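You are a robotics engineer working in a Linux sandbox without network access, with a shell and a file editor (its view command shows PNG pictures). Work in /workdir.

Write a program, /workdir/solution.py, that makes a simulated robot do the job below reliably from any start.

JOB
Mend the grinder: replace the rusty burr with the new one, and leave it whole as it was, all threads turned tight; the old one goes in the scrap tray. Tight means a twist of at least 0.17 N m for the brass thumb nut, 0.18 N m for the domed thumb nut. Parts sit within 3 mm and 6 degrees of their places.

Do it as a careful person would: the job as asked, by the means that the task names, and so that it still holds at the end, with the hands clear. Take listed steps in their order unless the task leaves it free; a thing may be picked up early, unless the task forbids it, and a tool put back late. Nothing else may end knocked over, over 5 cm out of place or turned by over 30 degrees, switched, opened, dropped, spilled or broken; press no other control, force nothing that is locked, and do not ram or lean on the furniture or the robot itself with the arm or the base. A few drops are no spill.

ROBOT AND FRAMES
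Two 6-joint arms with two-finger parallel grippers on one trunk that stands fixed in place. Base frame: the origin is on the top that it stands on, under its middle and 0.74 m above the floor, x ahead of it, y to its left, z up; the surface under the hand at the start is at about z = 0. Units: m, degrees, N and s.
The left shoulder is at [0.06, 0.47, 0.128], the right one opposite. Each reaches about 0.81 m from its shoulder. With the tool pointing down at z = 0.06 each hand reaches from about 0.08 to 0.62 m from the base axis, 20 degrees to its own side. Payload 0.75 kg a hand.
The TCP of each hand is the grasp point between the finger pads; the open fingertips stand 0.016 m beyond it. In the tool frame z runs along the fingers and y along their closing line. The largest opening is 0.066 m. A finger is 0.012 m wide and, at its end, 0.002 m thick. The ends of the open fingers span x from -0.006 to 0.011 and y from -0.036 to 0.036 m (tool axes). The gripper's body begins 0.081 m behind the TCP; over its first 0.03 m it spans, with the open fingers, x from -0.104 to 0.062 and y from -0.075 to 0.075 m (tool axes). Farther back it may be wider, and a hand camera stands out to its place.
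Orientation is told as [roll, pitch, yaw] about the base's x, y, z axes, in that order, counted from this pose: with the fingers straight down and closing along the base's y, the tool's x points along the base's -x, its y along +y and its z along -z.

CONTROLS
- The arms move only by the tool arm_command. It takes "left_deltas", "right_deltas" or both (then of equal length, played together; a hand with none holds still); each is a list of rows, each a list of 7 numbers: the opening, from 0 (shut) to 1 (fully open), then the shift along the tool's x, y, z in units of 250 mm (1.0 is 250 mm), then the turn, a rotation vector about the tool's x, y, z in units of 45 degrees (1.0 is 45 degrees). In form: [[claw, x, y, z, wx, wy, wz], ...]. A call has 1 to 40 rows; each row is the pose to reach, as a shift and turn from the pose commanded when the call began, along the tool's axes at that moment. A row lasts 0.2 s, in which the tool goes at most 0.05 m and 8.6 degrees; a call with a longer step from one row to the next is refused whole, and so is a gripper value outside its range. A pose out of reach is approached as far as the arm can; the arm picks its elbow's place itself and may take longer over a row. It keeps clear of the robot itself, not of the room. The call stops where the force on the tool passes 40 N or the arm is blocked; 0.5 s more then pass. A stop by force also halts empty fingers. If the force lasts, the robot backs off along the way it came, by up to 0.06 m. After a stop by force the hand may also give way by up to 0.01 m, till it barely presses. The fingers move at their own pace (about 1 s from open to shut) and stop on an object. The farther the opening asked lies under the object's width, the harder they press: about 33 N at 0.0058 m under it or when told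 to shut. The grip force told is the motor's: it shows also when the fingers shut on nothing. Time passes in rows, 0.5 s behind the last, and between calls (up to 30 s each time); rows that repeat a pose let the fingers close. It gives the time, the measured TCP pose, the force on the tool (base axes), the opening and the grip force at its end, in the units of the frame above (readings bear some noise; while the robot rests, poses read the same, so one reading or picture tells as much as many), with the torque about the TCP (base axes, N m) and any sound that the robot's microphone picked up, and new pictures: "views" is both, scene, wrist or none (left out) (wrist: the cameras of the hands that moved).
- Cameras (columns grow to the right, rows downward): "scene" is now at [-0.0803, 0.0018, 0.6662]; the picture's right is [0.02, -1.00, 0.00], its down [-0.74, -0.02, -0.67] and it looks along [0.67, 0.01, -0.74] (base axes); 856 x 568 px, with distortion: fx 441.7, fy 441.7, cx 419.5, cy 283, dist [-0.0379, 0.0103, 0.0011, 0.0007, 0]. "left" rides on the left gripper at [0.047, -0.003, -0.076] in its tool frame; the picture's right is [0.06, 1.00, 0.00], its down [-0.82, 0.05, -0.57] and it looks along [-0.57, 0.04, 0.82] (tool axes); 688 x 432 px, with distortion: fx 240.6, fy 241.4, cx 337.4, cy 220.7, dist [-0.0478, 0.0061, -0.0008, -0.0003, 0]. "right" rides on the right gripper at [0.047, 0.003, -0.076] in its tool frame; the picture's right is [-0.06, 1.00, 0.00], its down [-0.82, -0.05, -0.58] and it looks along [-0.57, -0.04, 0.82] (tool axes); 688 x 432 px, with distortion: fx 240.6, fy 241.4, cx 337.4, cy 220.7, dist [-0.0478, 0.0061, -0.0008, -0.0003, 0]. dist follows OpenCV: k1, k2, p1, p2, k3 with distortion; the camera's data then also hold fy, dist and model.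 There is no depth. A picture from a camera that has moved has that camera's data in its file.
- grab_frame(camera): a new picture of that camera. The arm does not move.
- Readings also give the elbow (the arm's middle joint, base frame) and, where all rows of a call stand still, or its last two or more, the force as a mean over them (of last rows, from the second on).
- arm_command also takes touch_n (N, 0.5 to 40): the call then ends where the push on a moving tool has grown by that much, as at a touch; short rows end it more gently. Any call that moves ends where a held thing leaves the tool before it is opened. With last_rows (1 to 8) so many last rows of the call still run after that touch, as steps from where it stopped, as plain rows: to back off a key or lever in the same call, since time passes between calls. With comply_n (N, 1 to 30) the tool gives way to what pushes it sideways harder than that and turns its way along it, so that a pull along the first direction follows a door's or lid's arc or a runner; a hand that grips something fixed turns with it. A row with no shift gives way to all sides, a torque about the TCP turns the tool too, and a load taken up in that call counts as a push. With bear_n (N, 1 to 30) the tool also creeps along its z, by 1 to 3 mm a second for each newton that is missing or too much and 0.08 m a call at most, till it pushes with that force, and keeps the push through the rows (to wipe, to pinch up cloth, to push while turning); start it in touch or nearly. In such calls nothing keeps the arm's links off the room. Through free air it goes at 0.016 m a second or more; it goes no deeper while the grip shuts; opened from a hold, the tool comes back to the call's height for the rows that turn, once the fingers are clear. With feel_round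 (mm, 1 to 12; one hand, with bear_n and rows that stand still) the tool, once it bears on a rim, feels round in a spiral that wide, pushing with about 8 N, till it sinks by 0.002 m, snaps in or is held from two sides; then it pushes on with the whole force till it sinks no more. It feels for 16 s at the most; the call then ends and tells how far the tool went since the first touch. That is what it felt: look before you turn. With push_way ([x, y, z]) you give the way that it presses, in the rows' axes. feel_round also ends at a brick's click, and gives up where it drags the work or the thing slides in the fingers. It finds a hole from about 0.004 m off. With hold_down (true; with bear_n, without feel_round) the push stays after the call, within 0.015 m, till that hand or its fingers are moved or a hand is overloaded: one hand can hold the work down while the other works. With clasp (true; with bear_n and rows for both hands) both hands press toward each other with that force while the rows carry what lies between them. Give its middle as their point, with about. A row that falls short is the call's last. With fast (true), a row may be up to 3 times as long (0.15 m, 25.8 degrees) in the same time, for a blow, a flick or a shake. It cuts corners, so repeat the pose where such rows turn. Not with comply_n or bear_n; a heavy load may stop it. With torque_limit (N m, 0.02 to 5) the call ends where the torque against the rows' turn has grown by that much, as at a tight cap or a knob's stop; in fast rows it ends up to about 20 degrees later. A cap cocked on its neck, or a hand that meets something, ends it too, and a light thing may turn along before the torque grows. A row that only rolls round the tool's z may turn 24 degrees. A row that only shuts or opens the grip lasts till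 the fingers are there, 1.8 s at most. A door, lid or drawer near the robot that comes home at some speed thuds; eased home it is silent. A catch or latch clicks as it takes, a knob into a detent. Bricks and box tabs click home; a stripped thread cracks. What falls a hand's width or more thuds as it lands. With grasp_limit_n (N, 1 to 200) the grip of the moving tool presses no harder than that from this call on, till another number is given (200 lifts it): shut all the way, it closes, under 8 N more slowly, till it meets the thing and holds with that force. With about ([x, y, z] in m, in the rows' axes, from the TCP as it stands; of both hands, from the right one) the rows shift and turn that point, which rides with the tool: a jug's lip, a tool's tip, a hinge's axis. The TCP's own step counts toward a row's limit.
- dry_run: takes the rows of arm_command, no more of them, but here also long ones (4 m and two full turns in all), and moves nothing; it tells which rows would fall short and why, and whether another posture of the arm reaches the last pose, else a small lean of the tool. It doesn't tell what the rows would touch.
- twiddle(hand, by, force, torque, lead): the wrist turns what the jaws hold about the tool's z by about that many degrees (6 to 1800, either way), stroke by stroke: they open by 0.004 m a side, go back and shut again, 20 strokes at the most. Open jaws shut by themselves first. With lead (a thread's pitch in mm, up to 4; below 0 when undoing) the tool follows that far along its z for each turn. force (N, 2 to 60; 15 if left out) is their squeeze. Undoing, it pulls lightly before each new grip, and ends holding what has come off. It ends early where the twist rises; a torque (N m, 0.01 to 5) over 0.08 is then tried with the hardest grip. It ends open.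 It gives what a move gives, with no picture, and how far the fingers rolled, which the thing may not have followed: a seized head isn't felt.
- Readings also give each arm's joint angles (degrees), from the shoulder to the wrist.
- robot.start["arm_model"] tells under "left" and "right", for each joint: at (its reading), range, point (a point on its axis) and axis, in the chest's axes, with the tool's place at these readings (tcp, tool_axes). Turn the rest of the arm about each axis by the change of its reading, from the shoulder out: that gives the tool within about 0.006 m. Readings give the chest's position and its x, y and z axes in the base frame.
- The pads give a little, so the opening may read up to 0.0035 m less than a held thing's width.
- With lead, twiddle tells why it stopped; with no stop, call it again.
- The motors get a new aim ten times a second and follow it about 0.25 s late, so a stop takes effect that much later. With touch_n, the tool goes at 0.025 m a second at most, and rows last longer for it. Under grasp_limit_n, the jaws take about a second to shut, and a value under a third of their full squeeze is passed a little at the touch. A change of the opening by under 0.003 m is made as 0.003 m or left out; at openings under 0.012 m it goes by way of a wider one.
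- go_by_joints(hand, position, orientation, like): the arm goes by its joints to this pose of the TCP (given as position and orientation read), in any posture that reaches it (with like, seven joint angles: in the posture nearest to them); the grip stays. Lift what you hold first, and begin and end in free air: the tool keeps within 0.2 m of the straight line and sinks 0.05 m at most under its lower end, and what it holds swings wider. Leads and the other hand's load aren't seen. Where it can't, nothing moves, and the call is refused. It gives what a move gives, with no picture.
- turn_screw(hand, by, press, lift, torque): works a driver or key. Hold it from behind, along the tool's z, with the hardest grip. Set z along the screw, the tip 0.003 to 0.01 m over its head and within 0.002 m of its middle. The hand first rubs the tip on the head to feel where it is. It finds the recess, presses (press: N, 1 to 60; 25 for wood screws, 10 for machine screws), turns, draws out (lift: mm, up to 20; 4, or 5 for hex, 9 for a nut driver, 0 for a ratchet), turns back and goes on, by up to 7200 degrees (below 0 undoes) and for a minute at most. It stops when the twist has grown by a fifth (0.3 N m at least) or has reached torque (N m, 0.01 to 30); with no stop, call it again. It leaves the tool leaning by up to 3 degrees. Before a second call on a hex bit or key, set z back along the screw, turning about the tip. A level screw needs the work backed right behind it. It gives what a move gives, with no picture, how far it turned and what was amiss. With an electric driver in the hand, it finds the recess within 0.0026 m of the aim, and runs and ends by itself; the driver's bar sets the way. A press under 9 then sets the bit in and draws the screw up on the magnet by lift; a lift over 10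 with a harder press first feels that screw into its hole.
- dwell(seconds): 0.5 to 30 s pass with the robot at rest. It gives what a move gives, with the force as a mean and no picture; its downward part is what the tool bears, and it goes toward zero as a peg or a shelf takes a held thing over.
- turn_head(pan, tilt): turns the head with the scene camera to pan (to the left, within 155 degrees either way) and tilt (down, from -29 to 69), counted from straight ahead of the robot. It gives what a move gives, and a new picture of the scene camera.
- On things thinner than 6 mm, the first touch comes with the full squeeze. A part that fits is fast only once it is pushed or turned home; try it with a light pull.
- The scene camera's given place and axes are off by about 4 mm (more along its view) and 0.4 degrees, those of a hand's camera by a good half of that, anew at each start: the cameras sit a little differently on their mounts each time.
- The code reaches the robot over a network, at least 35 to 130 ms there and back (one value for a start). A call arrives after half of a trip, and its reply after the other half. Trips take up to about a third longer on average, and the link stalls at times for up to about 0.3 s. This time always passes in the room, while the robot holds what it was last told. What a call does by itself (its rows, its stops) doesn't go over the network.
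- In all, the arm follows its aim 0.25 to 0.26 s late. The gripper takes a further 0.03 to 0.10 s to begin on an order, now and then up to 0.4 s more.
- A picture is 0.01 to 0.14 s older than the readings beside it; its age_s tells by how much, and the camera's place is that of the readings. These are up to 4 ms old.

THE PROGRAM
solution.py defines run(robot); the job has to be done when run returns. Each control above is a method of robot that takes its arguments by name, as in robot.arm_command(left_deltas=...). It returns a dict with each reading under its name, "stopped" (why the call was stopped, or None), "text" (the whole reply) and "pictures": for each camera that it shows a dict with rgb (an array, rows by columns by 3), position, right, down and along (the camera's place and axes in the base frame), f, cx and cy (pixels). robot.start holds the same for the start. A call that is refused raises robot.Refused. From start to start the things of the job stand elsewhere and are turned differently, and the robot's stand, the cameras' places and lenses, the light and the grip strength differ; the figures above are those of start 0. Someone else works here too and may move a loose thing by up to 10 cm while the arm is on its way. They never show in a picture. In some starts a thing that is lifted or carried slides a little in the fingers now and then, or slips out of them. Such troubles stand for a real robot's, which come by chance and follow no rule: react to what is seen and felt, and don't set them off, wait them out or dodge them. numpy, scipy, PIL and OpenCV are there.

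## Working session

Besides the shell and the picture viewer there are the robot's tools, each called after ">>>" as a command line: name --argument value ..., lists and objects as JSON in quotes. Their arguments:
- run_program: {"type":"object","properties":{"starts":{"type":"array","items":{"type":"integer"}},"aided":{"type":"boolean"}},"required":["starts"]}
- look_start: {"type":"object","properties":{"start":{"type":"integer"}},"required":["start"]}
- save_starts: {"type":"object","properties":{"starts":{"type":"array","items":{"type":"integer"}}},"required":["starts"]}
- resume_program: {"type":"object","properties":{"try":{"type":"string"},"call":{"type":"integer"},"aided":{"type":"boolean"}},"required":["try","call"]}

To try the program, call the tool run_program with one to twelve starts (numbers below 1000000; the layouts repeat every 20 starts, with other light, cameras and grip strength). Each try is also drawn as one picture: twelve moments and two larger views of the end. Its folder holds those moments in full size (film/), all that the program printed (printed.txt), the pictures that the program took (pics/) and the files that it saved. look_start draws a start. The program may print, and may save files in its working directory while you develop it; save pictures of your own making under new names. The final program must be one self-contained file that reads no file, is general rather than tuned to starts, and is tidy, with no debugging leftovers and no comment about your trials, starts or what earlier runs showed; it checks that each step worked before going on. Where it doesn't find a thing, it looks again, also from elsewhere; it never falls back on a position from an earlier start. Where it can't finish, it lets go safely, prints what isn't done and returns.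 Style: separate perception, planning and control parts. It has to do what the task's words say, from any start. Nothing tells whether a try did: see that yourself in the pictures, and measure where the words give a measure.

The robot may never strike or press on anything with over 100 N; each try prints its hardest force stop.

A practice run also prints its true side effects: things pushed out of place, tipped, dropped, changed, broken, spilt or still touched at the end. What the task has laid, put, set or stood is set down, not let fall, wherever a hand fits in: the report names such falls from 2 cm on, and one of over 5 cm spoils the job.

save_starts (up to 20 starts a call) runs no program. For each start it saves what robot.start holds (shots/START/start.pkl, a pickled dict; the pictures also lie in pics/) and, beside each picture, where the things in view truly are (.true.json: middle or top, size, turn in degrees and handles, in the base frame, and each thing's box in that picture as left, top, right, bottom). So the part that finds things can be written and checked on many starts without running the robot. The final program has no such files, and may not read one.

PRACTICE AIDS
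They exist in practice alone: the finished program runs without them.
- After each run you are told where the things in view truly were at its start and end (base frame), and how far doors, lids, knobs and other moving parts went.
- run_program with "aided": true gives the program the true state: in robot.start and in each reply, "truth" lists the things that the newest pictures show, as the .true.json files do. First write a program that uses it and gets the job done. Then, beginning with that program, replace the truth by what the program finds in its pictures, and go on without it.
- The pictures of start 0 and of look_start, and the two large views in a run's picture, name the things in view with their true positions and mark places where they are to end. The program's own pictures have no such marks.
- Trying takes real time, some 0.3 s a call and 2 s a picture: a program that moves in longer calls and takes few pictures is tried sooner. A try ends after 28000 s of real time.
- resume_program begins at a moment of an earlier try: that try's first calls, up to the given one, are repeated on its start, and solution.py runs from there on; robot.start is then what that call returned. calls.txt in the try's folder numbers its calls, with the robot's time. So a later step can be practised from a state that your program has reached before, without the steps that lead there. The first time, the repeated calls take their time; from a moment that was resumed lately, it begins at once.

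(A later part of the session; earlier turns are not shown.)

```bash
cd /workdir/dev; cat p0_head.py p1_shapes.py p1b_parts.py
```

```text
"""Mend a coffee grinder: strip it, swap the rusty burr for the new one, and build it up again.

Lengths are in metres and angles in degrees unless a name says otherwise; poses are 4 x 4 matrices.
"""
from contextlib import suppress
from dataclasses import dataclass, replace
from functools import cached_property, lru_cache
from itertools import chain, product

import cv2
import numpy as np
from scipy.ndimage import maximum_filter1d
from scipy.spatial import ConvexHull, cKDTree
from scipy.spatial.transform import Rotation

# ======================================================================================
# Geometry
# ======================================================================================

UP = np.array([0.0, 0.0, 1.0])
TOOL_DOWN = np.diag([-1.0, 1.0, -1.0])
FULL_OPENING = 0.066


class Trouble(Exception):
    """A step did not work; it may be tried again after a fresh look."""


class Lost(Trouble):
    """A thing is not where it should be: in the hand, or at its last known place."""


class Impasse(Exception):
    """The job cannot be finished."""


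def turn(rotvec):
    return cv2.Rodrigues(np.radians(np.asarray(rotvec, float)))[0]


def turn_of(matrix):
    return Rotation.from_matrix(matrix[:3, :3]).as_rotvec(degrees=True)


def pose(position=(0, 0, 0), axes=None):
    result = np.eye(4)
    result[:3, 3] = position
    if axes is not None:
        result[:3, :3] = axes
    return result


def upright(x, y, z, yaw=0.0):
    return pose((x, y, z), turn([0, 0, yaw]))


def shifted(frame, shift):
    return pose(frame[:3, 3] + shift, frame[:3, :3])


def inverse(frame):
    return pose(-frame[:3, :3].T @ frame[:3, 3], frame[:3, :3].T)


def carry(frame, points):
    return np.asarray(points, float) @ frame[:3, :3].T + frame[:3, 3]


def nudged(frame, step):
    """The frame shifted by step[:3] and turned about its origin by step[3:], both in outer axes."""
    return pose(frame[:3, 3] + step[:3], turn(step[3:]) @ frame[:3, :3])


def pivot(point, rotvec):
    """The motion that turns about a point."""
    axes = turn(rotvec)
    return pose(point - axes @ point, axes)


def difference(frame, origin):
    """The step that nudges origin onto frame."""
    return np.r_[frame[:3, 3] - origin[:3, 3], turn_of(frame[:3, :3] @ origin[:3, :3].T)]


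def between(start, end, pace, turn_pace=5.0):
    """Evenly spaced poses on the straight way from start to end, without the first."""
    step = difference(end, start)
    count = int(max(1, np.ceil(max(np.linalg.norm(step[:3]) / pace, np.linalg.norm(step[3:]) / turn_pace))))
    return [nudged(start, step * i / count) for i in range(1, count + 1)]


def distance_across(points, point):
    """Distance as seen from above."""
    return np.linalg.norm(np.asarray(points)[..., :2] - point[:2], axis=-1)


def nearest_axes(matrix):
    u, _, v = np.linalg.svd(np.asarray(matrix, float))
    return u @ v


def yaw_of(frame):
    return np.degrees(np.arctan2(frame[1, 0] - frame[0, 1], frame[0, 0] + frame[1, 1]))


def tilt_of(frame):
    return np.degrees(np.arccos(np.clip(frame[2, 2], -1, 1)))


def levelled(frame):
    return upright(*frame[:3, 3], yaw_of(frame))


def wrap(angle, period=360.0):
    return (angle + period / 2) % period - period / 2


def tool_axes(yaw, lean=0.0):
    """Fingers down, turned by yaw, then leaned about their closing line toward the camera's side."""
    return turn([0, 0, yaw]) @ turn([0, -lean, 0]) @ TOOL_DOWN


def spread(shift, angle):
    """Covariance of a step from its standard deviations, each one number or three."""
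    return np.diag(np.r_[np.broadcast_to(shift, 3), np.broadcast_to(angle, 3)] ** 2)


# ======================================================================================
# Shapes
# ======================================================================================
# An outline is an array of samples: point, tangent, polarity. It runs anticlockwise round what it
# bounds; the polarity is 1 where the outside is brighter, -1 where it is darker, and 0 for either.

def segment(a, b, count, polarity=0):
    a, b = np.asarray(a, float), np.asarray(b, float)
    along = (np.arange(count)[:, None] + 0.5) / count
    return np.c_[a + along * (b - a), np.tile((b - a) / np.linalg.norm(b - a), (count, 1)), np.full(count, polarity)]


def circle(radius, z, count, polarity=0, x=0.0, y=0.0):
    angle = np.linspace(0, 2 * np.pi, count, endpoint=False)
    cos, sin, zero = np.cos(angle), np.sin(angle), np.zeros(count)
    return np.c_[x + radius * cos, y + radius * sin, zero + z, -sin, cos, zero, zero + polarity]


def rectangle(half_x, half_y, z, count, polarity=0, rounding=0.0):
    x, y = half_x - rounding, half_y - rounding
    sides = (((x, half_y), (-x, half_y)), ((-half_x, y), (-half_x, -y)), ((-x, -half_y), (x, -half_y)),
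             ((half_x, -y), (half_x, y)))
    return np.vstack([segment((*a, z), (*b, z), count, polarity) for a, b in sides])


def placed(frame, outline):
    return np.c_[carry(frame, outline[:, :3]), outline[:, 3:6] @ frame[:3, :3].T, outline[:, 6:]]


class Lump:
    """A convex solid; count is the number of samples that its silhouette gives to an outline."""

    def __init__(self, corners, count=0, polarity=0):
        hull = ConvexHull(corners)
        self.corners, self.count, self.polarity = hull.points[hull.vertices], count, polarity
        self.planes = np.unique(hull.equations.round(6) + 0.0, axis=0)
        self.faces = hull.points[hull.simplices]

    def surface(self, spacing):
        """Points that cover the faces."""
        points = []
        for face in self.faces:
            count = int(np.ceil(np.linalg.norm(face - np.roll(face, 1, 0), axis=1).max() / spacing))
            i, j = np.triu_indices(count + 1)
            points.append(np.c_[i, j - i, count - j] @ face / count)
        return np.vstack(points)

    def silhouette(self, eye):
        ahead = self.corners.mean(0) - eye
        ahead /= np.linalg.norm(ahead)
        across = np.cross(ahead, np.eye(3)[np.argmin(np.abs(ahead))])
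        rays = self.corners - eye
        flat = rays @ np.array([np.cross(ahead, across), across]).T / np.maximum(rays @ ahead, 1e-3)[:, None]
        ring = cv2.convexHull((1000 * flat).astype(np.float32), returnPoints=False).ravel()
        ring = np.r_[ring, ring[0]]
        way = np.r_[0, np.cumsum(np.linalg.norm(np.diff(flat[ring], axis=0), axis=1))]
        stops = (np.arange(self.count) + 0.5) / self.count * way[-1]
        side = np.searchsorted(way, stops) - 1
        a, b = self.corners[ring[side]], self.corners[ring[side + 1]]
        points = a + ((stops - way[side]) / (way[side + 1] - way[side]))[:, None] * (b - a)
        return np.c_[points, (b - a) / np.linalg.norm(b - a, axis=1)[:, None], np.full(self.count, self.polarity)]


def block(xs, ys, zs, count=0, polarity=0):
    """A box from its spans; a single number stands for the span from minus to plus that."""
    xs, ys = (span if np.ndim(span) else (-span, span) for span in (xs, ys))
    return Lump([(x, y, z) for x in xs for y in ys for z in zs], count, polarity)


def lathe(profile, count=0, polarity=0, x=0.0, y=0.0, sides=24):
    """A round solid from (radius, z) pairs."""
    swell = 1 + (np.pi / sides) ** 2 / 3
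    return Lump(np.vstack([circle(radius * swell, z, sides, 0, x, y)[:, :3] for radius, z in profile]), count, polarity)


def wall(section, pieces):
    """A hollow round solid as wedges, from the (radius, z) corners of its section."""
    rings = np.array([circle(radius, z, pieces)[:, :3] for radius, z in section])
    return [Lump(np.vstack([rings[:, i - 1], rings[:, i]])) for i in range(pieces)]


class Shape:
    """Solid lumps that hide things and stand in the way; sharp edges, and skins that only give a silhouette."""

    def __init__(self, lumps, edges=(), skins=()):
        self.lumps, self.edges = lumps, list(edges)
        self.skins = [lump for lump in (*lumps, *skins) if lump.count]
        self.planes = np.vstack([lump.planes for lump in lumps]).astype(np.float32)
        self.firsts = np.cumsum([0] + [len(lump.planes) for lump in lumps[:-1]])
        self.corners = np.vstack([lump.corners for lump in lumps])
        self.middle = (self.corners.min(0) + self.corners.max(0)) / 2
        self.radius = np.linalg.norm(self.corners - self.middle, axis=1).max()

    @cached_property
    def cloud(self):
        """Points that cover the solids."""
        spacing = max(0.004, self.radius / 30)
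        points = np.vstack([lump.surface(spacing) for lump in self.lumps])
        return points[np.unique(np.round(points / spacing), axis=0, return_index=True)[1]]

    def outline(self, eye):
        edges = np.vstack(self.edges + [skin.silhouette(eye) for skin in self.skins])
        return edges[~self.hides(eye, edges[:, :3], -0.0004)]

    def _heights(self, points):
        return self.planes[:, :3] @ np.atleast_2d(points).astype(np.float32).T + self.planes[:, 3:]

    def hides(self, eye, points, margin=0.0005):
        """Which points the solids, grown by margin, hide from the eye."""
        rays = points - eye
        nearest = np.clip(rays @ (self.middle - eye) / (rays * rays).sum(1), 0, 1)
        hidden = np.linalg.norm(eye + nearest[:, None] * rays - self.middle, axis=1) < self.radius + 0.002
        if hidden.any():
            a, b = self._heights(points[hidden]) - margin, self._heights(eye) - margin
            crossing = a / np.where(a == b, 1e-9, a - b)
            enter = np.maximum.reduceat(np.where(a > 0, np.where(b > 0, 2, crossing), 0), self.firsts)
            leave = np.minimum.reduceat(np.where((a <= 0) & (b > 0), crossing, 1), self.firsts)
            hidden[hidden] = (enter < leave).any(0)
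        return hidden

    def clearance(self, points):
        """How far the points are outside the solids, at the least."""
        gaps = np.linalg.norm(points - self.middle, axis=1) - self.radius
        near = gaps < 0.05
        if near.any():
            gaps[near] = np.maximum.reduceat(self._heights(points[near]), self.firsts).min(0)
        return gaps


class Group:
    """Several (shape, pose) pairs that are fitted as one rigid body."""

    def __init__(self, members):
        self.members = members

    def outline(self, eye):
        pieces = []
        for index, (shape, frame) in enumerate(self.members):
            edges = placed(frame, shape.outline(carry(inverse(frame), eye)))
            pieces.append(edges[~hidden_by(self.members[:index] + self.members[index + 1:], eye, edges[:, :3], -0.0002)])
        return np.vstack(pieces)


def hidden_by(members, eye, points, margin=0.0005):
    hidden = np.zeros(len(points), bool)
    for shape, frame in members:
        back = inverse(frame)
        hidden |= shape.hides(carry(back, eye), carry(back, points), margin)
    return hidden


class Fingers:
    """The outline of both fingers as the hand's camera sees them, in the tool frame."""

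    def __init__(self, width):
        self.lines, self.hulls = [], []
        for side in (1, -1):
            y = side * width / 2
            front, back = np.array([0.0080, y, 0.01535]), np.array([-0.00164, y, 0.01535])
            inner = np.array([-0.0160, y + side * 0.0040, -0.024])
            outer = np.array([0.0141, y + side * 0.0146, -0.014])
            corner = front + [0, side * 0.0025, 0]
            for a, b, count in ((back + 0.04 * (inner - back), back + 1.4 * (inner - back), 30),
                                (front + 0.15 * (back - front), back + 0.15 * (front - back), 10),
                                (corner + 1.3 * (outer - corner), corner + 0.05 * (outer - corner), 30)):
                self.lines.append(segment(a, b, count, 1) if side > 0 else segment(b, a, count, 1))
            tip = [(x, y, 0.016) for x in (0.008, -0.002) for y in (0, 0.0025)]
            tip += [(x, y, -0.040) for x in (0.019, -0.022) for y in (0.0045, 0.025)]
            root = [(x, y, z) for x in (0.027, -0.028) for y in (0.005, 0.032) for z in (-0.036, -0.056)]
            self.hulls += [(np.array(lump) + [0, width / 2, 0]) * [1, side, 1] for lump in (tip, root)]

    def outline(self, eye):
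        return np.vstack(self.lines)


# Each part's frame lies at the middle of its underside; the body's x points away from its drawer.
STUDS = ((-0.057, 0.057), (0.057, -0.057))
BODY = Shape(
    [block(0.0798, 0.0798, (0.001, 0.012), 100, 1), block(0.068, 0.068, (0.012, 0.081)),
     block(0.0738, 0.0738, (0.0814, 0.0849), 140, 1), block((-0.072, -0.068), 0.044, (0.013, 0.053)),
     block((-0.089, -0.072), 0.008, (0.025, 0.041)), lathe([(0.005, 0.085), (0.005, 0.139)], 16, sides=12),
     lathe([(0.004, 0.139), (0.003, 0.160)], sides=8), *wall([(0.025, 0.085), (0.030, 0.085), (0.028, 0.0952),
                                                             (0.026, 0.0952)], 8),
     *[lathe([(0.003, 0.085), (0.003, 0.0995)], 0, 0, x, y, 8) for x, y in STUDS]],
    [circle(0.025, 0.0956, 40, 1), circle(0.028, 0.0956, 40, -1), *[circle(0.002, 0.1, 8, -1, x, y) for x, y in STUDS]])
SEATED_HOPPER = Shape(
    [lathe([(0.011, 0.040), (0.011, 0.054)], sides=12), block(0.0055, 0.044, (0.041, 0.0465)),
     *wall([(0.031, 0.004), (0.035, 0.004), (0.047, 0.040), (0.047, 0.048), (0.045, 0.048)], 12),
     *[block(span, 0.069, (0, 0.0038)) for span in ((-0.069, -0.03), (0.03, 0.069))],
     *[block(0.03, span, (0, 0.0038)) for span in ((-0.069, -0.03), (0.03, 0.069))]],
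    [circle(0.0434, 0.0484, 70, 1), circle(0.011, 0.054, 16),
     *[segment((i * 0.0057, j * 0.013, 0.0465), (i * 0.0057, j * 0.04, 0.0465), 8) for i in (1, -1) for j in (1, -1)]])
HOPPER = Shape(
    SEATED_HOPPER.lumps,
    [*SEATED_HOPPER.edges, circle(0.0062, 0.054, 12, 1), *[circle(0.004, 0.0039, 10, 0, x, y) for x, y in STUDS]],
    [block(0.069, 0.069, (0.0003, 0.0037), 110, 1)])
BRASS_NUT = Shape(
    [lathe([(0.0131, 0.0053), (0.0131, 0.016)], 44), lathe([(0.0083, 0), (0.0083, 0.0053)], sides=12)],
    [circle(0.0130, 0.016, 20), circle(0.0037, 0.016, 8, 1), circle(0.0083, 0, 20), circle(0.0037, 0, 8, -1)])
DOMED_NUT = Shape(
    [lathe([(0.014, 0.005), (0.014, 0.0145), (0.0105, 0.0172), (0.006, 0.0192), (0.001, 0.020)], 56),
     lathe([(0.009, 0), (0.009, 0.005)], sides=12)],
    [circle(0.014, 0.0144, 24), circle(0.009, 0, 20), circle(0.0037, 0, 8, -1)])
CRANK = Shape(
    [block(0.0092, 0.0092, (0, 0.012), 20), block(0.007, (-0.089, -0.009), (0, 0.004), 50),
     lathe([(0.007, 0.006), (0.0122, 0.014), (0.0122, 0.0316), (0.008, 0.036)], 36, y=-0.0832)],
    [rectangle(0.004, 0.004, 0.012, 4, 1), rectangle(0.0092, 0.0092, 0.012, 6)])
BURR = Shape(
    [lathe([(0.0116, 0.022), (0.0116, 0.035)], 24), lathe([(0.0198, 0), (0.0198, 0.002), (0.012, 0.022)], 24)],
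    [circle(0.0116, 0.035, 32), circle(0.0063, 0.035, 20, 1), circle(0.0063, 0, 16, -1)])
BOARD = Shape([block(0.16, 0.36, (-0.012, 0))], [rectangle(0.16, 0.36, 0, 40, -1)])
TRAY = Shape(
    [block(0.053, 0.043, (0, 0.003)),
     *[block(0.054, span, (0, 0.021)) for span in ((-0.044, -0.0425), (0.0425, 0.044))],
     *[block(span, 0.044, (0, 0.021)) for span in ((-0.054, -0.0525), (0.0525, 0.054))]],
    [rectangle(0.055, 0.045, 0.022, 12, -1, 0.007), rectangle(0.052, 0.042, 0.022, 12, 1, 0.007),
     rectangle(0.0505, 0.0405, 0.006, 12, -1, 0.007)])
BOARD_TOP, TRAY_FLOOR = 0.012, 0.004
# Room kept free behind the board, where the leaflet stands, and round the robot's mast and feet.
BACKDROP = Shape([Lump([(x, y, z) for x, z in ((0.19, 0), (0.23, 0.27), (0.24, 0)) for y in (-0.36, 0.36)])])
MAST = Shape([block((-0.08, 0.05), 0.04, (0, 0.4))])
FOOT = Shape([lathe([(0.11, 0), (0.11, 0.02), (0.07, 0.12)], sides=10)])


@dataclass(frozen=True, eq=False)
class Kind:
    """What is known of a sort of part."""
    shape: Shape
    tip: float              # height of the fingertips over its underside when it is gripped
    girth: float            # its width between the pads
    gate: float = 0.0       # height over its seat at which its bore meets the shaft or stud
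    clear: float = 0.025    # height over its seat from which it can move sideways
    thread: float = 0.0     # length of its thread
    yaws: tuple = ()        # the ways to grip it, if it is not round
    weight: float = 0.0     # in newtons, if it is heavy enough to be felt
    falls: tuple = ()       # turns about its y after which it can also lie
    handles: tuple = ()     # (point, girth) by which it is gripped then

    @property
    def opening(self):
        return self.girth + FINGER_ROOM

    @cached_property
    def rests(self):
        """The poses in which it can lie on a level top, with its middle over the origin."""
        rests = []
        for fall in (0, *self.falls):
            yaws = range(0, 360, 8) if self.yaws else range(0, 360, 20) if fall % 180 else [0]
            rests += [self.resting(turn([0, 0, yaw]) @ turn([0, fall, 0])) for yaw in yaws]
        return rests

    def resting(self, axes):
        return pose(-np.r_[(axes @ self.shape.middle)[:2], (self.shape.corners @ axes[2]).min()], axes)


PITCH = 0.001
FINGER_ROOM = 0.011
KNOB = (0.0, -0.0832, 0.022)
DOMED_KIND = Kind(DOMED_NUT, tip=0.003, girth=0.026, gate=0.009, clear=0.022, thread=0.0065,
                  falls=(48, 90, 135, 180), handles=(((0, 0, 0.010), 0.026),))
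BRASS_KIND = Kind(BRASS_NUT, tip=0.003, girth=0.0235, gate=0.011, clear=0.023, thread=0.0063,
                  falls=(48, 90, 180), handles=(((0, 0, 0.0105), 0.0235),))
CRANK_KIND = Kind(CRANK, tip=0.0035, girth=0.0177, gate=0.021, clear=0.036, yaws=(90, -90),
                  falls=(80, -80, 180), handles=((KNOB, 0.024),))
HOPPER_KIND = Kind(HOPPER, tip=0.036, girth=0.0201, gate=0.035, clear=0.088, yaws=(90, -90), weight=5.0)
BURR_KIND = Kind(BURR, tip=0.0235, girth=0.0212, gate=0.075, clear=0.087,
                 falls=(103, 180), handles=(((0, 0, 0.029), 0.0212), ((0, 0, 0.003), 0.037)))
KNOB_KIND = Kind(CRANK, tip=0.017, girth=0.024)
CRANK_SAG = pose((0, 0, 0.001), turn([10, 0, 0]))       # how the crank hangs on its square without the nut
```

```bash
cd /workdir/dev; cat p2_fit.py p2b_world.py
```

```text
# ======================================================================================
# Perception: pictures and outline fitting
# ======================================================================================

GAMMA = 2.2


class View:
    """A picture with its camera; frame is the camera's pose (right, down, along)."""

    def __init__(self, picture):
        self.rgb = np.asarray(picture["rgb"])
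        self.image = cv2.GaussianBlur(self.rgb.astype(np.float32) ** GAMMA, (0, 0), 0.6) ** (1 / GAMMA)
        axes = nearest_axes(np.array([picture["right"], picture["down"], picture["along"]]).T)
        self.frame = pose(picture["position"], axes)
        self.focal = np.array([picture["f"], picture.get("fy", picture["f"])], float)
        self.centre = np.array([picture["cx"], picture["cy"]], float)
        self.dist = np.array(picture.get("dist", np.zeros(5)), float)
        self.covered = np.zeros(self.rgb.shape[:2], bool)

    @property
    def eye(self):
        return self.frame[:3, 3]

    def project(self, points):
        local = (np.asarray(points, float) - self.eye) @ self.frame[:3, :3]
        depth = np.maximum(local[..., 2], 1e-4)
        x, y = local[..., 0] / depth, local[..., 1] / depth
        rr = np.minimum(x * x + y * y, 5.0)
        k1, k2, p1, p2, k3 = self.dist
        gain = 1 + rr * (k1 + rr * (k2 + rr * k3))
        bent = np.stack([x * gain + 2 * p1 * x * y + p2 * (rr + 2 * x * x),
                         y * gain + p1 * (rr + 2 * y * y) + 2 * p2 * x * y], -1)
        return np.clip(bent * self.focal + self.centre, -3e4, 3e4)

    def rays(self, pixels):
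        matrix = np.array([[self.focal[0], 0, self.centre[0]], [0, self.focal[1], self.centre[1]], [0, 0, 1]])
        flat = cv2.undistortPoints(np.asarray(pixels, float).reshape(-1, 1, 2), matrix, self.dist).reshape(-1, 2)
        return np.c_[flat, np.ones(len(flat))] @ self.frame[:3, :3].T

    def on_level(self, pixels, z):
        rays = self.rays(pixels)
        return self.eye + rays * ((z - self.eye[2]) / rays[:, 2])[:, None]

    def sees(self, pixels, border=4):
        height, width = self.covered.shape
        u, v = pixels[..., 0], pixels[..., 1]
        inside = (u > border) & (u < width - 1 - border) & (v > border) & (v < height - 1 - border)
        return inside & ~self.covered[np.clip(v.astype(int), 0, height - 1), np.clip(u.astype(int), 0, width - 1)]

    def sample(self, pixels):
        pixels = pixels.astype(np.float32)
        return cv2.remap(self.image, pixels[..., 0], pixels[..., 1], cv2.INTER_CUBIC,
                         borderMode=cv2.BORDER_REPLICATE)


def visible(view, points, obstacles=()):
    """Which points lie in the picture, with neither the fingers nor a (shape, pose) of obstacles before them."""
    seen = view.sees(view.project(points)) & ((points - view.eye) @ view.frame[:3, 2] > 0.02)
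    return seen & ~hidden_by(obstacles, view.eye, points)


def outline_in(view, shape, frame, obstacles):
    outline = placed(frame, shape.outline(carry(inverse(frame), view.eye)))
    return outline[visible(view, outline[:, :3], obstacles)]


class Scan:
    """What a picture shows across the samples of an outline, up to reach pixels to either side.

    slope tells how far each sample moves across for a step of the shape about its origin.
    """

    FAINT, CLEAR = 5, 25

    def __init__(self, view, outline, origin, reach):
        points, tangents, polarity = outline[:, :3], outline[:, 3:6], outline[:, 6]
        pixels = view.project(points)
        motion = np.stack([view.project(points + probe) - pixels for probe in 1e-5 * np.eye(3)], 2) / 1e-5
        along = (motion @ tangents[..., None])[..., 0]
        along /= np.linalg.norm(along, axis=1)[:, None] + 1e-12
        normal = np.c_[-along[:, 1], along[:, 0]]
        slope = (normal[:, None] @ motion)[:, 0]
        self.slope = np.c_[slope, np.radians(np.cross(points - origin, slope))]
        self.reach, self.pitch = reach, 0.25 if reach <= 3 else 0.5
        span = int(round(1 / self.pitch))
        offsets = np.arange(-reach - 1.5, reach + 1.5 + self.pitch / 2, self.pitch)
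        across = pixels[:, None] + offsets[None, :, None] * normal[:, None]
        profile = np.abs(sum(view.sample(across + side * along[:, None]) for side in (-1, 0, 1))) / 3
        change, light = (values[:, span:] - values[:, :-span] for values in (profile, profile ** GAMMA))
        self.offsets = (offsets[span:] + offsets[:-span]) / 2
        self.strength = np.where(change.sum(2) * polarity[:, None] < 0, 0, np.linalg.norm(change, axis=2))
        self.light = np.linalg.norm(light, axis=2) * (self.strength > 0)

    def strongest(self):
        """The offset of the strongest edge at each sample, and how clear it is, from 0 to 1."""
        offsets, reach = self.offsets, self.reach
        best = np.argmax(self.strength * (1 - 0.3 * np.abs(offsets) / reach) * (np.abs(offsets) < reach + 0.6), 1)
        light = self.light * (np.abs(offsets - offsets[best][:, None]) < 1.9)
        weight = np.clip(light - 0.6 * light.max(1, keepdims=True), 0, None)
        offset = (weight * offsets).sum(1) / (weight.sum(1) + 1e-9)
        strength = self.strength[np.arange(len(best)), best]
        return offset, (strength > self.FAINT) * (np.abs(offset) < reach) * strength / (strength + self.CLEAR)

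    @cached_property
    def _nearest(self):
        peaks = (self.strength > self.FAINT) & (self.strength >= maximum_filter1d(self.strength, 5, axis=1))
        edges = np.where(peaks, self.offsets, 1e3)
        return np.take_along_axis(edges, np.abs(edges[:, None] - self.offsets[:, None]).argmin(2), 1)

    def nearest(self, offsets):
        """The edges, however faint, that lie nearest to rows of offsets."""
        index = np.clip(np.round((offsets - self.offsets[0]) / self.pitch), 0, len(self.offsets) - 1).astype(int)
        return self._nearest[np.arange(len(self.slope)), index]


@dataclass
class Match:
    """The result of an outline fit."""
    frame: np.ndarray
    covariance: np.ndarray
    share: float = 0.0      # of the outline's samples that lie on an edge,
    count: int = 0          # their number, and
    clarity: float = 0.0    # how clear these edges are

    def worth(self):
        return self.share * self.count * self.clarity


@dataclass
class Fit:
    """Moves a shape from its expected pose, held by a prior covariance, till its outline lies on edges."""
    view: View
    shape: Shape
    expected: np.ndarray
    prior: np.ndarray
    obstacles: list = ()

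    def scan(self, frame, reach):
        outline = outline_in(self.view, self.shape, frame, self.obstacles)
        return Scan(self.view, outline, frame[:3, 3], reach) if len(outline) >= 8 else None

    def refine(self, frame, reaches):
        """Draws the outline from a first guess onto the strongest edges within ever shorter reaches."""
        stiffness = np.linalg.inv(self.prior)
        for reach in reaches:
            scan = self.scan(frame, reach)
            if scan is None:
                return Match(frame, self.prior)
            slope, (edges, clarity) = scan.slope, scan.strongest()
            drift, step = difference(frame, self.expected), np.zeros(6)
            for scale in (reach / 2, reach / 3, reach / 4, reach / 5, reach / 5):
                weight = (clarity > 0) / (1 + ((slope @ step - edges) / scale) ** 2) ** 2 / max(0.6, reach / 2) ** 2
                information = slope.T @ (slope * weight[:, None]) + stiffness
                step = np.linalg.solve(information, slope.T @ (weight * edges) - stiffness @ drift)
            frame = nudged(frame, step)
        agree = (clarity > 0) & (np.abs(slope @ step - edges) < 0.7)
        count = int(agree.sum())
        return Match(frame, np.linalg.inv(information), agree.mean(), count, clarity[agree].sum() / max(count, 1))

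    def rivals(self, frame, tries=600, keep=4):
        """Poses near a fit that suit more edges, faint ones too: a strong edge may have lured the outline."""
        scan = self.scan(frame, 10)
        if scan is None:
            return []
        slope, stiffness, drift = scan.slope, np.linalg.inv(self.prior), difference(frame, self.expected)
        squares = (slope[:, :, None] * slope[:, None]).reshape(-1, 36)
        scatter = np.linalg.inv(0.22 * squares.mean(0).reshape(6, 6) + stiffness / 4)
        steps = np.random.default_rng(0).multivariate_normal(np.zeros(6), scatter, tries)
        for scale in (3, 3, 2, 2, 1.5, 1.5, 1, 1):
            edges = scan.nearest(steps @ slope.T)
            weight = 1 / (1 + ((steps @ slope.T - edges) / scale) ** 2) ** 2 / 0.6 ** 2
            steps = np.linalg.solve((weight @ squares).reshape(-1, 6, 6) + stiffness,
                                    ((weight * edges) @ slope - stiffness @ drift)[..., None])[..., 0]
        offsets = steps @ slope.T
        scores, best = np.exp(-(offsets - scan.nearest(offsets)) ** 2).sum(1), []
        while len(best) < keep and scores.max() > 0:
            best.append(np.argmax(scores))
            scores[np.abs(offsets - offsets[best[-1]]).max(1) < 2] = 0
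        return [nudged(frame, steps[index]) for index in best]

    def search(self, tries, reach=10):
        """Fits from many first guesses drawn from the prior, and gives the fit that agrees best."""
        draws = np.random.default_rng(0).multivariate_normal(np.zeros(6), self.prior, tries)
        draws[0] = 0
        stages = [stage for stage in (10, 10, 7, 5, 3, 2) if stage <= reach]
        best = max((self.refine(nudged(self.expected, draw), stages) for draw in draws), key=Match.worth)
        best = self.refine(best.frame, (2, 1.5))
        for _ in range(2):
            rivals = self.rivals(best.frame) if best.share < 0.88 else []
            rival = max((self.refine(frame, (1.5, 1.5)) for frame in rivals), key=Match.worth, default=best)
            if rival.worth() < 1.05 * best.worth():
                break
            best = rival
        return best


def edge_maps(view, tolerance):
    """How strong an edge lies near each pixel, less the clutter round it: 16 maps by the way to the
    brighter side, then 16 for either side."""
    gx, gy = (cv2.Sobel(view.image, cv2.CV_32F, *order, scale=1 / 8) for order in ((1, 0), (0, 1)))
    whole = np.sqrt((gx * gx + gy * gy).sum(2)) + 1e-3
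    floor = 2 + 2 * np.median(whole)
    kernel = cv2.getStructuringElement(cv2.MORPH_ELLIPSE, (2 * tolerance + 1,) * 2)
    maps = np.zeros((32, *whole.shape), np.float32)
    for index in range(8):
        change = gx * np.float32(np.cos(index * np.pi / 8)) + gy * np.float32(np.sin(index * np.pi / 8))
        strength = (np.linalg.norm(change, axis=2) / whole) ** 8 * whole ** 2 / (whole ** 2 + floor ** 2)
        brighter = change.sum(2) > 0
        for slots, layer in (([index], strength * brighter), ([index + 8], strength * ~brighter),
                             ([index + 16, index + 24], strength)):
            layer = cv2.dilate(layer, kernel)
            maps[slots] = layer - 0.5 * cv2.blur(layer, (10 * tolerance + 1,) * 2)
    return maps


def detect(view, shape, rests, spots, pitch, obstacles=(), keep=8, tile=0.08, apart=40):
    """Tries a shape in each resting pose at each spot; gives the best distinct poses with their scores."""
    spots = spots[view.sees(view.project(spots), -20) & ((spots - view.eye) @ view.frame[:3, 2] > 0.04)]
    if not len(spots):
        return []
    distance = np.percentile(np.linalg.norm(spots - view.eye, axis=1), 20)
    maps = edge_maps(view, int(np.clip(round(0.5 * pitch * view.focal[0] / distance), 1, 6)))
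    height, width = view.covered.shape
    scores = np.zeros((len(spots), len(rests)))
    tiles = np.unique(np.floor(spots / tile), axis=0, return_inverse=True)[1].ravel()
    for members in (np.flatnonzero(tiles == label) for label in range(tiles.max() + 1)):
        centre = spots[members].mean(0)
        for index, rest in enumerate(rests):
            outline = placed(rest, shape.outline(carry(inverse(rest), view.eye - centre)))
            outline = outline[::max(1, len(outline) // 50)]
            along = view.project(centre + outline[:, :3] + 1e-4 * outline[:, 3:6]) - view.project(centre + outline[:, :3])
            way = np.round(np.arctan2(along[:, 0], -along[:, 1]) * 8 / np.pi).astype(int)
            layer = np.where(outline[:, 6] == 0, 16 + way % 16, (way + 8 * (outline[:, 6] < 0)) % 16)
            pixels = view.project(spots[members, None] + outline[:, :3]) + 0.5
            seen = view.sees(pixels)
            u, v = np.clip(pixels[..., 0], 0, width - 1).astype(int), np.clip(pixels[..., 1], 0, height - 1).astype(int)
            scores[members, index] = (maps[layer, v, u] * seen).sum(1) / np.maximum(seen.sum(1), 0.75 * len(outline))
    scores[hidden_by(obstacles, view.eye, spots + [0, 0, 0.008])] = 0
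    found = []
    while len(found) < keep and scores.max() > 0:
        spot, index = np.unravel_index(np.argmax(scores), scores.shape)
        found.append((scores[spot, index], shifted(rests[index], spots[spot])))
        alike = [np.linalg.norm(difference(rest, rests[index])[3:]) < apart for rest in rests]
        scores[np.ix_(np.linalg.norm(spots - spots[spot], axis=1) < 0.015, alike)] = 0
    return found


# ======================================================================================
# Perception: the things on the bench
# ======================================================================================

RAISED = 0.07      # what rests higher than this is on the grinder


@dataclass(eq=False)
class Thing:
    """A part of the grinder."""
    name: str
    kind: Kind
    seat: np.ndarray            # its pose in the body's frame when the grinder is whole
    frame: np.ndarray = None    # None while it is in a hand or lost
    last: np.ndarray = None     # its pose when it got lost
    seated: bool = False        # it is on its shaft or stud
    placed: bool = False        # it is as the job wants it in the end
    buried: bool = False        # it is taken to have fallen into the hopper

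    @property
    def fallen(self):
        return tilt_of(self.frame) > 30

    @property
    def raised(self):
        return self.frame[2, 3] > RAISED

    def lose(self, last):
        self.last, self.frame, self.seated, self.placed = last, None, False, False


def lattice(xs, ys, pitch, z=0.0):
    x, y = np.meshgrid(np.arange(*xs, pitch), np.arange(*ys, pitch))
    return np.c_[x.ravel(), y.ravel(), np.full(x.size, z)]


def headings(period, step):
    return [upright(0, 0, 0, yaw) for yaw in np.arange(0, period, step)]


class World:
    """Where everything is believed to be. The grinder's body is the landmark that the arms are aligned to."""

    BENCH = ((0.0, 0.60), (-0.62, 0.62))

    def __init__(self, shoulders):
        self.body, self.board, self.tray = np.eye(4), None, None
        self.shunned = []       # (shape, pose) pairs that could not be set down because something was in the way
        self.fixtures = [(MAST, np.eye(4))] + [(FOOT, upright(*shoulder, 0)) for shoulder in shoulders]
        self.dome = Thing("domed nut", DOMED_KIND, upright(0, 0, 0.151))
        self.crank = Thing("crank", CRANK_KIND, upright(0, 0, 0.139))
        self.nuts = [Thing(f"{place} brass nut", BRASS_KIND, upright(x, y, 0.089))
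                     for place, (x, y) in zip(("front", "rear"), STUDS)]
        self.hopper = Thing("hopper", HOPPER_KIND, upright(0, 0, 0.085))
        self.old_burr = Thing("rusty burr", BURR_KIND, upright(0, 0, 0.085))
        self.new_burr = Thing("new burr", BURR_KIND, upright(0, 0, 0.085))
        self.stack = [self.dome, self.crank, *self.nuts, self.hopper]
        self.things = [*self.stack, self.old_burr, self.new_burr]
        for thing in self.things[:-1]:
            thing.frame, thing.seated, thing.placed = thing.seat, True, thing in self.stack

    def move_body(self, frame):
        for thing in self.things:
            if thing.seated:
                thing.frame = frame @ inverse(self.body) @ thing.frame
        self.body = frame

    def take_in(self, view):
        """Learns from a picture of the bench where the grinder and its board are; tells whether both were seen."""
        body = find_grinder(view, self)
        if body is None:
            return False
        if self.board is not None:
            body = upright(*body[:3, 3], yaw_of(self.body) + wrap(yaw_of(body) - yaw_of(self.body), 90))
        self.move_body(body)
        board = find_board(view, self)
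        self.board = self.board if board is None else board
        return self.board is not None

    def seat(self, thing):
        return self.body @ thing.seat

    def shape_of(self, thing):
        return SEATED_HOPPER if thing is self.hopper and thing.seated else thing.kind.shape

    def grinder(self, *skip):
        """The body and what sits on it, as (shape, pose) pairs."""
        return [(BODY, self.body)] + [(self.shape_of(thing), thing.frame) for thing in self.things
                                      if thing.seated and thing not in skip]

    def solids(self, *skip):
        """Everything that stands on the bench."""
        loose = [(thing.kind.shape, thing.frame) for thing in self.things
                 if not thing.seated and thing.frame is not None and thing not in skip]
        return self.grinder(*skip) + loose + ([] if self.tray is None else [(TRAY, self.tray)])

    def cloud(self, *skip):
        members = self.solids(*skip) + self.fixtures + [(BACKDROP, self.board)]
        return np.vstack([carry(frame, shape.cloud) for shape, frame in members])

    def on_board(self, points, inset=0.0):
        local = carry(inverse(self.board), points)
        return (np.abs(local[..., :2]) < BOARD.corners[:, :2].max(0) - inset).all(-1)

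    def in_tray(self, thing):
        middle = carry(inverse(self.tray) @ thing.frame, thing.kind.shape.middle)
        return bool((np.abs(middle) < [0.045, 0.035, 0.035]).all())

    def may_hide(self, thing):
        """Whether a part that is nowhere to be seen may have fallen into the hopper."""
        return self.hopper.seated and thing.last is not None and distance_across(thing.last[:3, 3], self.body[:3, 3]) < 0.09

    def level(self, points, inset=0.0):
        """Height of the board or the bench under the points."""
        return np.where(self.on_board(points, inset), BOARD_TOP, 0.0)

    def floor_spots(self, pitch, near=None, within=None):
        """Places where a loose thing may rest."""
        spots = lattice(*self.BENCH, pitch)
        if near is not None:
            spots = spots[distance_across(spots, near) < within]
        spots[:, 2] = self.level(spots)
        free = carry(inverse(self.board), spots)[:, 0] < 0.2
        for shape, frame in self.fixtures + [(BODY, self.body)]:
            free &= shape.clearance(carry(inverse(frame), spots + [0, 0, 0.005])) > 0.004
        return spots[free]

    def hiding_spots(self, thing, pitch, near, within):
        """Places where a lost part may rest: also on top of the grinder, but not where another part is."""
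        top = carry(self.body, lattice((-0.072, 0.073), (-0.072, 0.073), pitch, 0.087))
        spots = np.vstack([self.floor_spots(pitch, near, within), top[distance_across(top, near) < within]])
        others = [carry(other.frame, other.kind.shape.cloud) for other in self.things
                  if other.frame is not None and other not in (thing, self.hopper)]
        return spots[cKDTree(np.vstack(others)).query(spots + 0.01 * UP)[0] > 0.008] if others else spots


def best_of(view, shape, guesses, prior, obstacles=(), reaches=(5, 3, 2, 1.5)):
    """Refines what detect gave, and ranks it by score and fit together."""
    matches = [(score, Fit(view, shape, frame, prior, obstacles).refine(frame, reaches)) for score, frame in guesses]
    return sorted(((score + 0.5 * match.share, match) for score, match in matches), key=lambda pair: -pair[0])


def find_grinder(view, world):
    """The pose of the grinder's body in a picture of the bench, or None."""
    whole = Group([(shape, inverse(world.body) @ frame) for shape, frame in world.grinder()])
    guesses = detect(view, whole, headings(360, 10), lattice((0.12, 0.56), (-0.42, 0.42), 0.012, BOARD_TOP), 0.012,
                     tile=0.22)
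    guesses += [(score, frame @ heading) for score, frame in guesses[:1] for heading in headings(360, 90)[1:]]
    prior = spread([0.008, 0.008, 0.0005], [0.1, 0.1, 5])
    matches = [match for _, match in best_of(view, whole, guesses, prior, reaches=(7, 5, 3, 2, 1.5))]
    best = max(matches, key=Match.worth, default=None)
    if best is None or best.share < 0.33 or best.count < 100:
        return None
    return upright(*best.frame[:2, 3], BOARD_TOP, yaw_of(best.frame))


def find_board(view, world):
    """The pose of the board's top, its x away from the robot, or None."""
    x, y = world.body[:2, 3]
    guesses = detect(view, BOARD, headings(180, 2), lattice((x - 0.12, x + 0.12), (y - 0.3, y + 0.3), 0.012, BOARD_TOP),
                     0.012, tile=2.0)
    ranked = best_of(view, BOARD, guesses, spread([0.01, 0.01, 0.003], [0.4, 0.4, 2]), world.grinder(), (7, 5, 3, 2))
    if not ranked or ranked[0][1].share < 0.4:
        return None
    frame = ranked[0][1].frame
    return upright(*frame[:2, 3], BOARD_TOP, wrap(yaw_of(frame), 180))


def find_tray(view, world):
    """The pose of the scrap tray in a picture of the bench, or None."""
    guesses = detect(view, TRAY, headings(180, 10), world.floor_spots(0.008), 0.008, world.grinder(), tile=0.16)
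    prior = spread([0.005, 0.005, 0.003], [0.5, 0.5, 4])
    ranked = best_of(view, TRAY, guesses, prior, world.grinder(), (7, 5, 3, 2, 1.5))
    return next((levelled(match.frame) for merit, match in ranked if merit > 0.7), None)


def leeway(kind, tilt, spin):
    """Angles by which a part may be turned about its own axes; a round part's spin does not show."""
    return [tilt, tilt, spin if kind.yaws else 0.01]


def part_guesses(view, world, thing, near, within, apart=360):
    """Fits of a loose part, in any way that it can lie, with their merits, the best first."""
    kind, solids = thing.kind, world.solids(thing)
    pitch, rests = 0.007 if kind.yaws else 0.004, kind.rests
    if thing.last is None:
        rests = [rest for rest in rests if tilt_of(rest) < 1]
    elif kind is HOPPER_KIND:
        rests = [rest for rest in rests if abs(wrap(yaw_of(rest) - yaw_of(thing.last))) < 80]
    spots, ranked = world.hiding_spots(thing, pitch, near, within), []
    for score, frame in detect(view, kind.shape, rests, spots, pitch, solids, apart=apart):
        flat = tilt_of(frame) < 1 and frame[2, 3] < RAISED
        match = see_part(view, kind.shape, frame, 0.003, leeway(kind, 0.7 if flat else 7, 7), solids)
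        ranked.append((score + 0.5 * match.share, match))
    return sorted(ranked, key=lambda pair: -pair[0])


def recognise(view, world, thing, point):
    """The pose of a part that a close picture shows near a point, or None."""
    guesses = part_guesses(view, world, thing, point, 0.035, 25)
    best = max((match for merit, match in guesses if merit > 0.78 and match.share > 0.55), key=Match.worth, default=None)
    return None if best is None else best.frame


def find_on_seat(view, world, thing):
    """The pose of a part that a close picture shows anywhere along its shaft or stud, or None."""
    kind, seat = thing.kind, world.seat(thing)
    best = max((see_part(view, kind.shape, shifted(seat, height * UP), [0.001, 0.001, 0.002],
                         leeway(kind, 1 if kind.thread else 5, 5), world.solids(thing), 3)
                for height in np.arange(0, kind.gate + 0.004, 0.004)), key=Match.worth)
    return best.frame if best.share > 0.45 and best.count > 20 else None


def camera_mount(view, mount, width):
    """The pose of a hand's camera in the tool frame, put right by where the fingers show in its picture."""
    view.frame = mount
    match = Fit(view, Fingers(width), np.eye(4), spread(0.0025, 0.2)).search(8)
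    return inverse(match.frame) @ mount if match.share > 0.5 else None


def see_tool(view, tool, doubt, landmarks, hints, obstacles, tries):
    """The true pose of the tool, from where the landmarks show in its camera's picture.

    Hints are known less exactly: they only help to tell edges apart that look alike.
    """
    def group(members):
        return Group([(shape, inverse(tool) @ frame) for shape, frame in members])

    rough = Fit(view, group(landmarks + hints), tool, doubt, obstacles).search(tries, 10 if tries > 1 else 7)
    match = Fit(view, group(landmarks), tool, doubt, obstacles + hints).refine(rough.frame, (1.5, 1.5))
    return replace(match, frame=tool @ inverse(match.frame) @ tool)


def see_part(view, shape, expected, shift, angle, obstacles, tries=1):
    """Fits a part near its expected pose; shift and angle say how far off that may be, in the part's axes."""
    axes = np.kron(np.eye(2), expected[:3, :3])
    prior = axes @ spread(shift, angle) @ axes.T
    return Fit(view, shape, expected, prior, obstacles).search(tries, 10 if tries > 4 else 5)


def see_load(view, shape, expected, pads, has_yaw, obstacles):
    """Fits a gripped part near its expected pose; pads is the frame between the finger pads."""
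    lever = np.eye(6)
    lever[:3, 3:] = np.radians(np.cross(expected[:3, 3] - pads[:3, 3], np.eye(3)))
    axes = lever @ np.kron(np.eye(2), pads[:3, :3])
    prior = axes @ spread([0.0015, 0.001, 0.002], [1.2, 2.5, 1.5]) @ axes.T
    if not has_yaw:
        spin = np.r_[0, 0, 0, expected[:3, 2]]
        prior -= 0.999 * np.outer(prior @ spin, prior @ spin) / (spin @ prior @ spin)
    return Fit(view, shape, expected, prior, obstacles).search(2, 5)


class Alignment:
    """A Kalman filter over what the joints of both arms are off by, and over the grinder's x, y and yaw."""

    JOINTS = np.array([1.2, 1.0, 1.0, 2.5, 2.5, 2.5])
    BODY = np.array([0.006, 0.006, 2.5])

    def __init__(self, world, arms):
        self.world, self.arms = world, arms
        self.doubt = np.diag(np.r_[self.JOINTS, self.JOINTS, 0, 0, 0] ** 2)
        self.seen_at = {arm.side: arm.joints for arm in arms}

    def forget_body(self):
        self.doubt[-3:], self.doubt[:, -3:] = 0, 0
        self.doubt += np.diag(np.r_[0.2 * self.JOINTS, 0.2 * self.JOINTS, self.BODY] ** 2)

    def grown(self, arm, shoved):
        """The doubt at a new picture: greater after a long way, and much greater if the grinder was shoved."""
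        travel = np.linalg.norm((arm.joints - self.seen_at[arm.side]) * [1, 1, 1, 1, 1, 0.3])
        drift = self.JOINTS * (0.12 if shoved else min(0.02 + 0.0016 * travel, 0.1))
        drifts = [drift * (other is arm) for other in self.arms] + [self.BODY * (0.55 if shoved else 0.07)]
        return self.doubt + np.diag(np.concatenate(drifts) ** 2)

    def slopes(self, arm):
        """How the tool moves against the grinder for a change of each unknown."""
        tool, jacobian = arm.chain.forward(arm.joints + arm.offsets)
        swing = np.r_[np.radians(np.cross(UP, tool[:3, 3] - self.world.body[:3, 3])), UP]
        return np.column_stack([jacobian * (other is arm) for other in self.arms] + [-np.eye(6)[:, :2], -swing])

    def pose_doubt(self, arm, doubt):
        slopes = self.slopes(arm)
        return slopes @ doubt @ slopes.T + spread(0.00005, 0.02)

    def correct(self, arm, match, doubt):
        """Takes up the pose of a tool that a picture of the grinder gave."""
        slopes, seen = self.slopes(arm), inverse(self.world.body) @ match.frame
        gain = doubt @ slopes.T @ np.linalg.inv(self.pose_doubt(arm, doubt))
        for _ in range(3):
            change = gain @ difference(self.world.body @ seen, arm.pose)
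            for other, step in zip(self.arms, change[:-3].reshape(-1, 6)):
                other.offsets = other.offsets + step
            self.world.move_body(nudged(self.world.body, np.r_[change[-3:-1], 0, 0, 0, change[-1]]))
        self.doubt = doubt - gain @ slopes @ doubt + gain @ match.covariance @ gain.T
        self.doubt = (self.doubt + self.doubt.T) / 2
        self.seen_at[arm.side] = arm.joints
```

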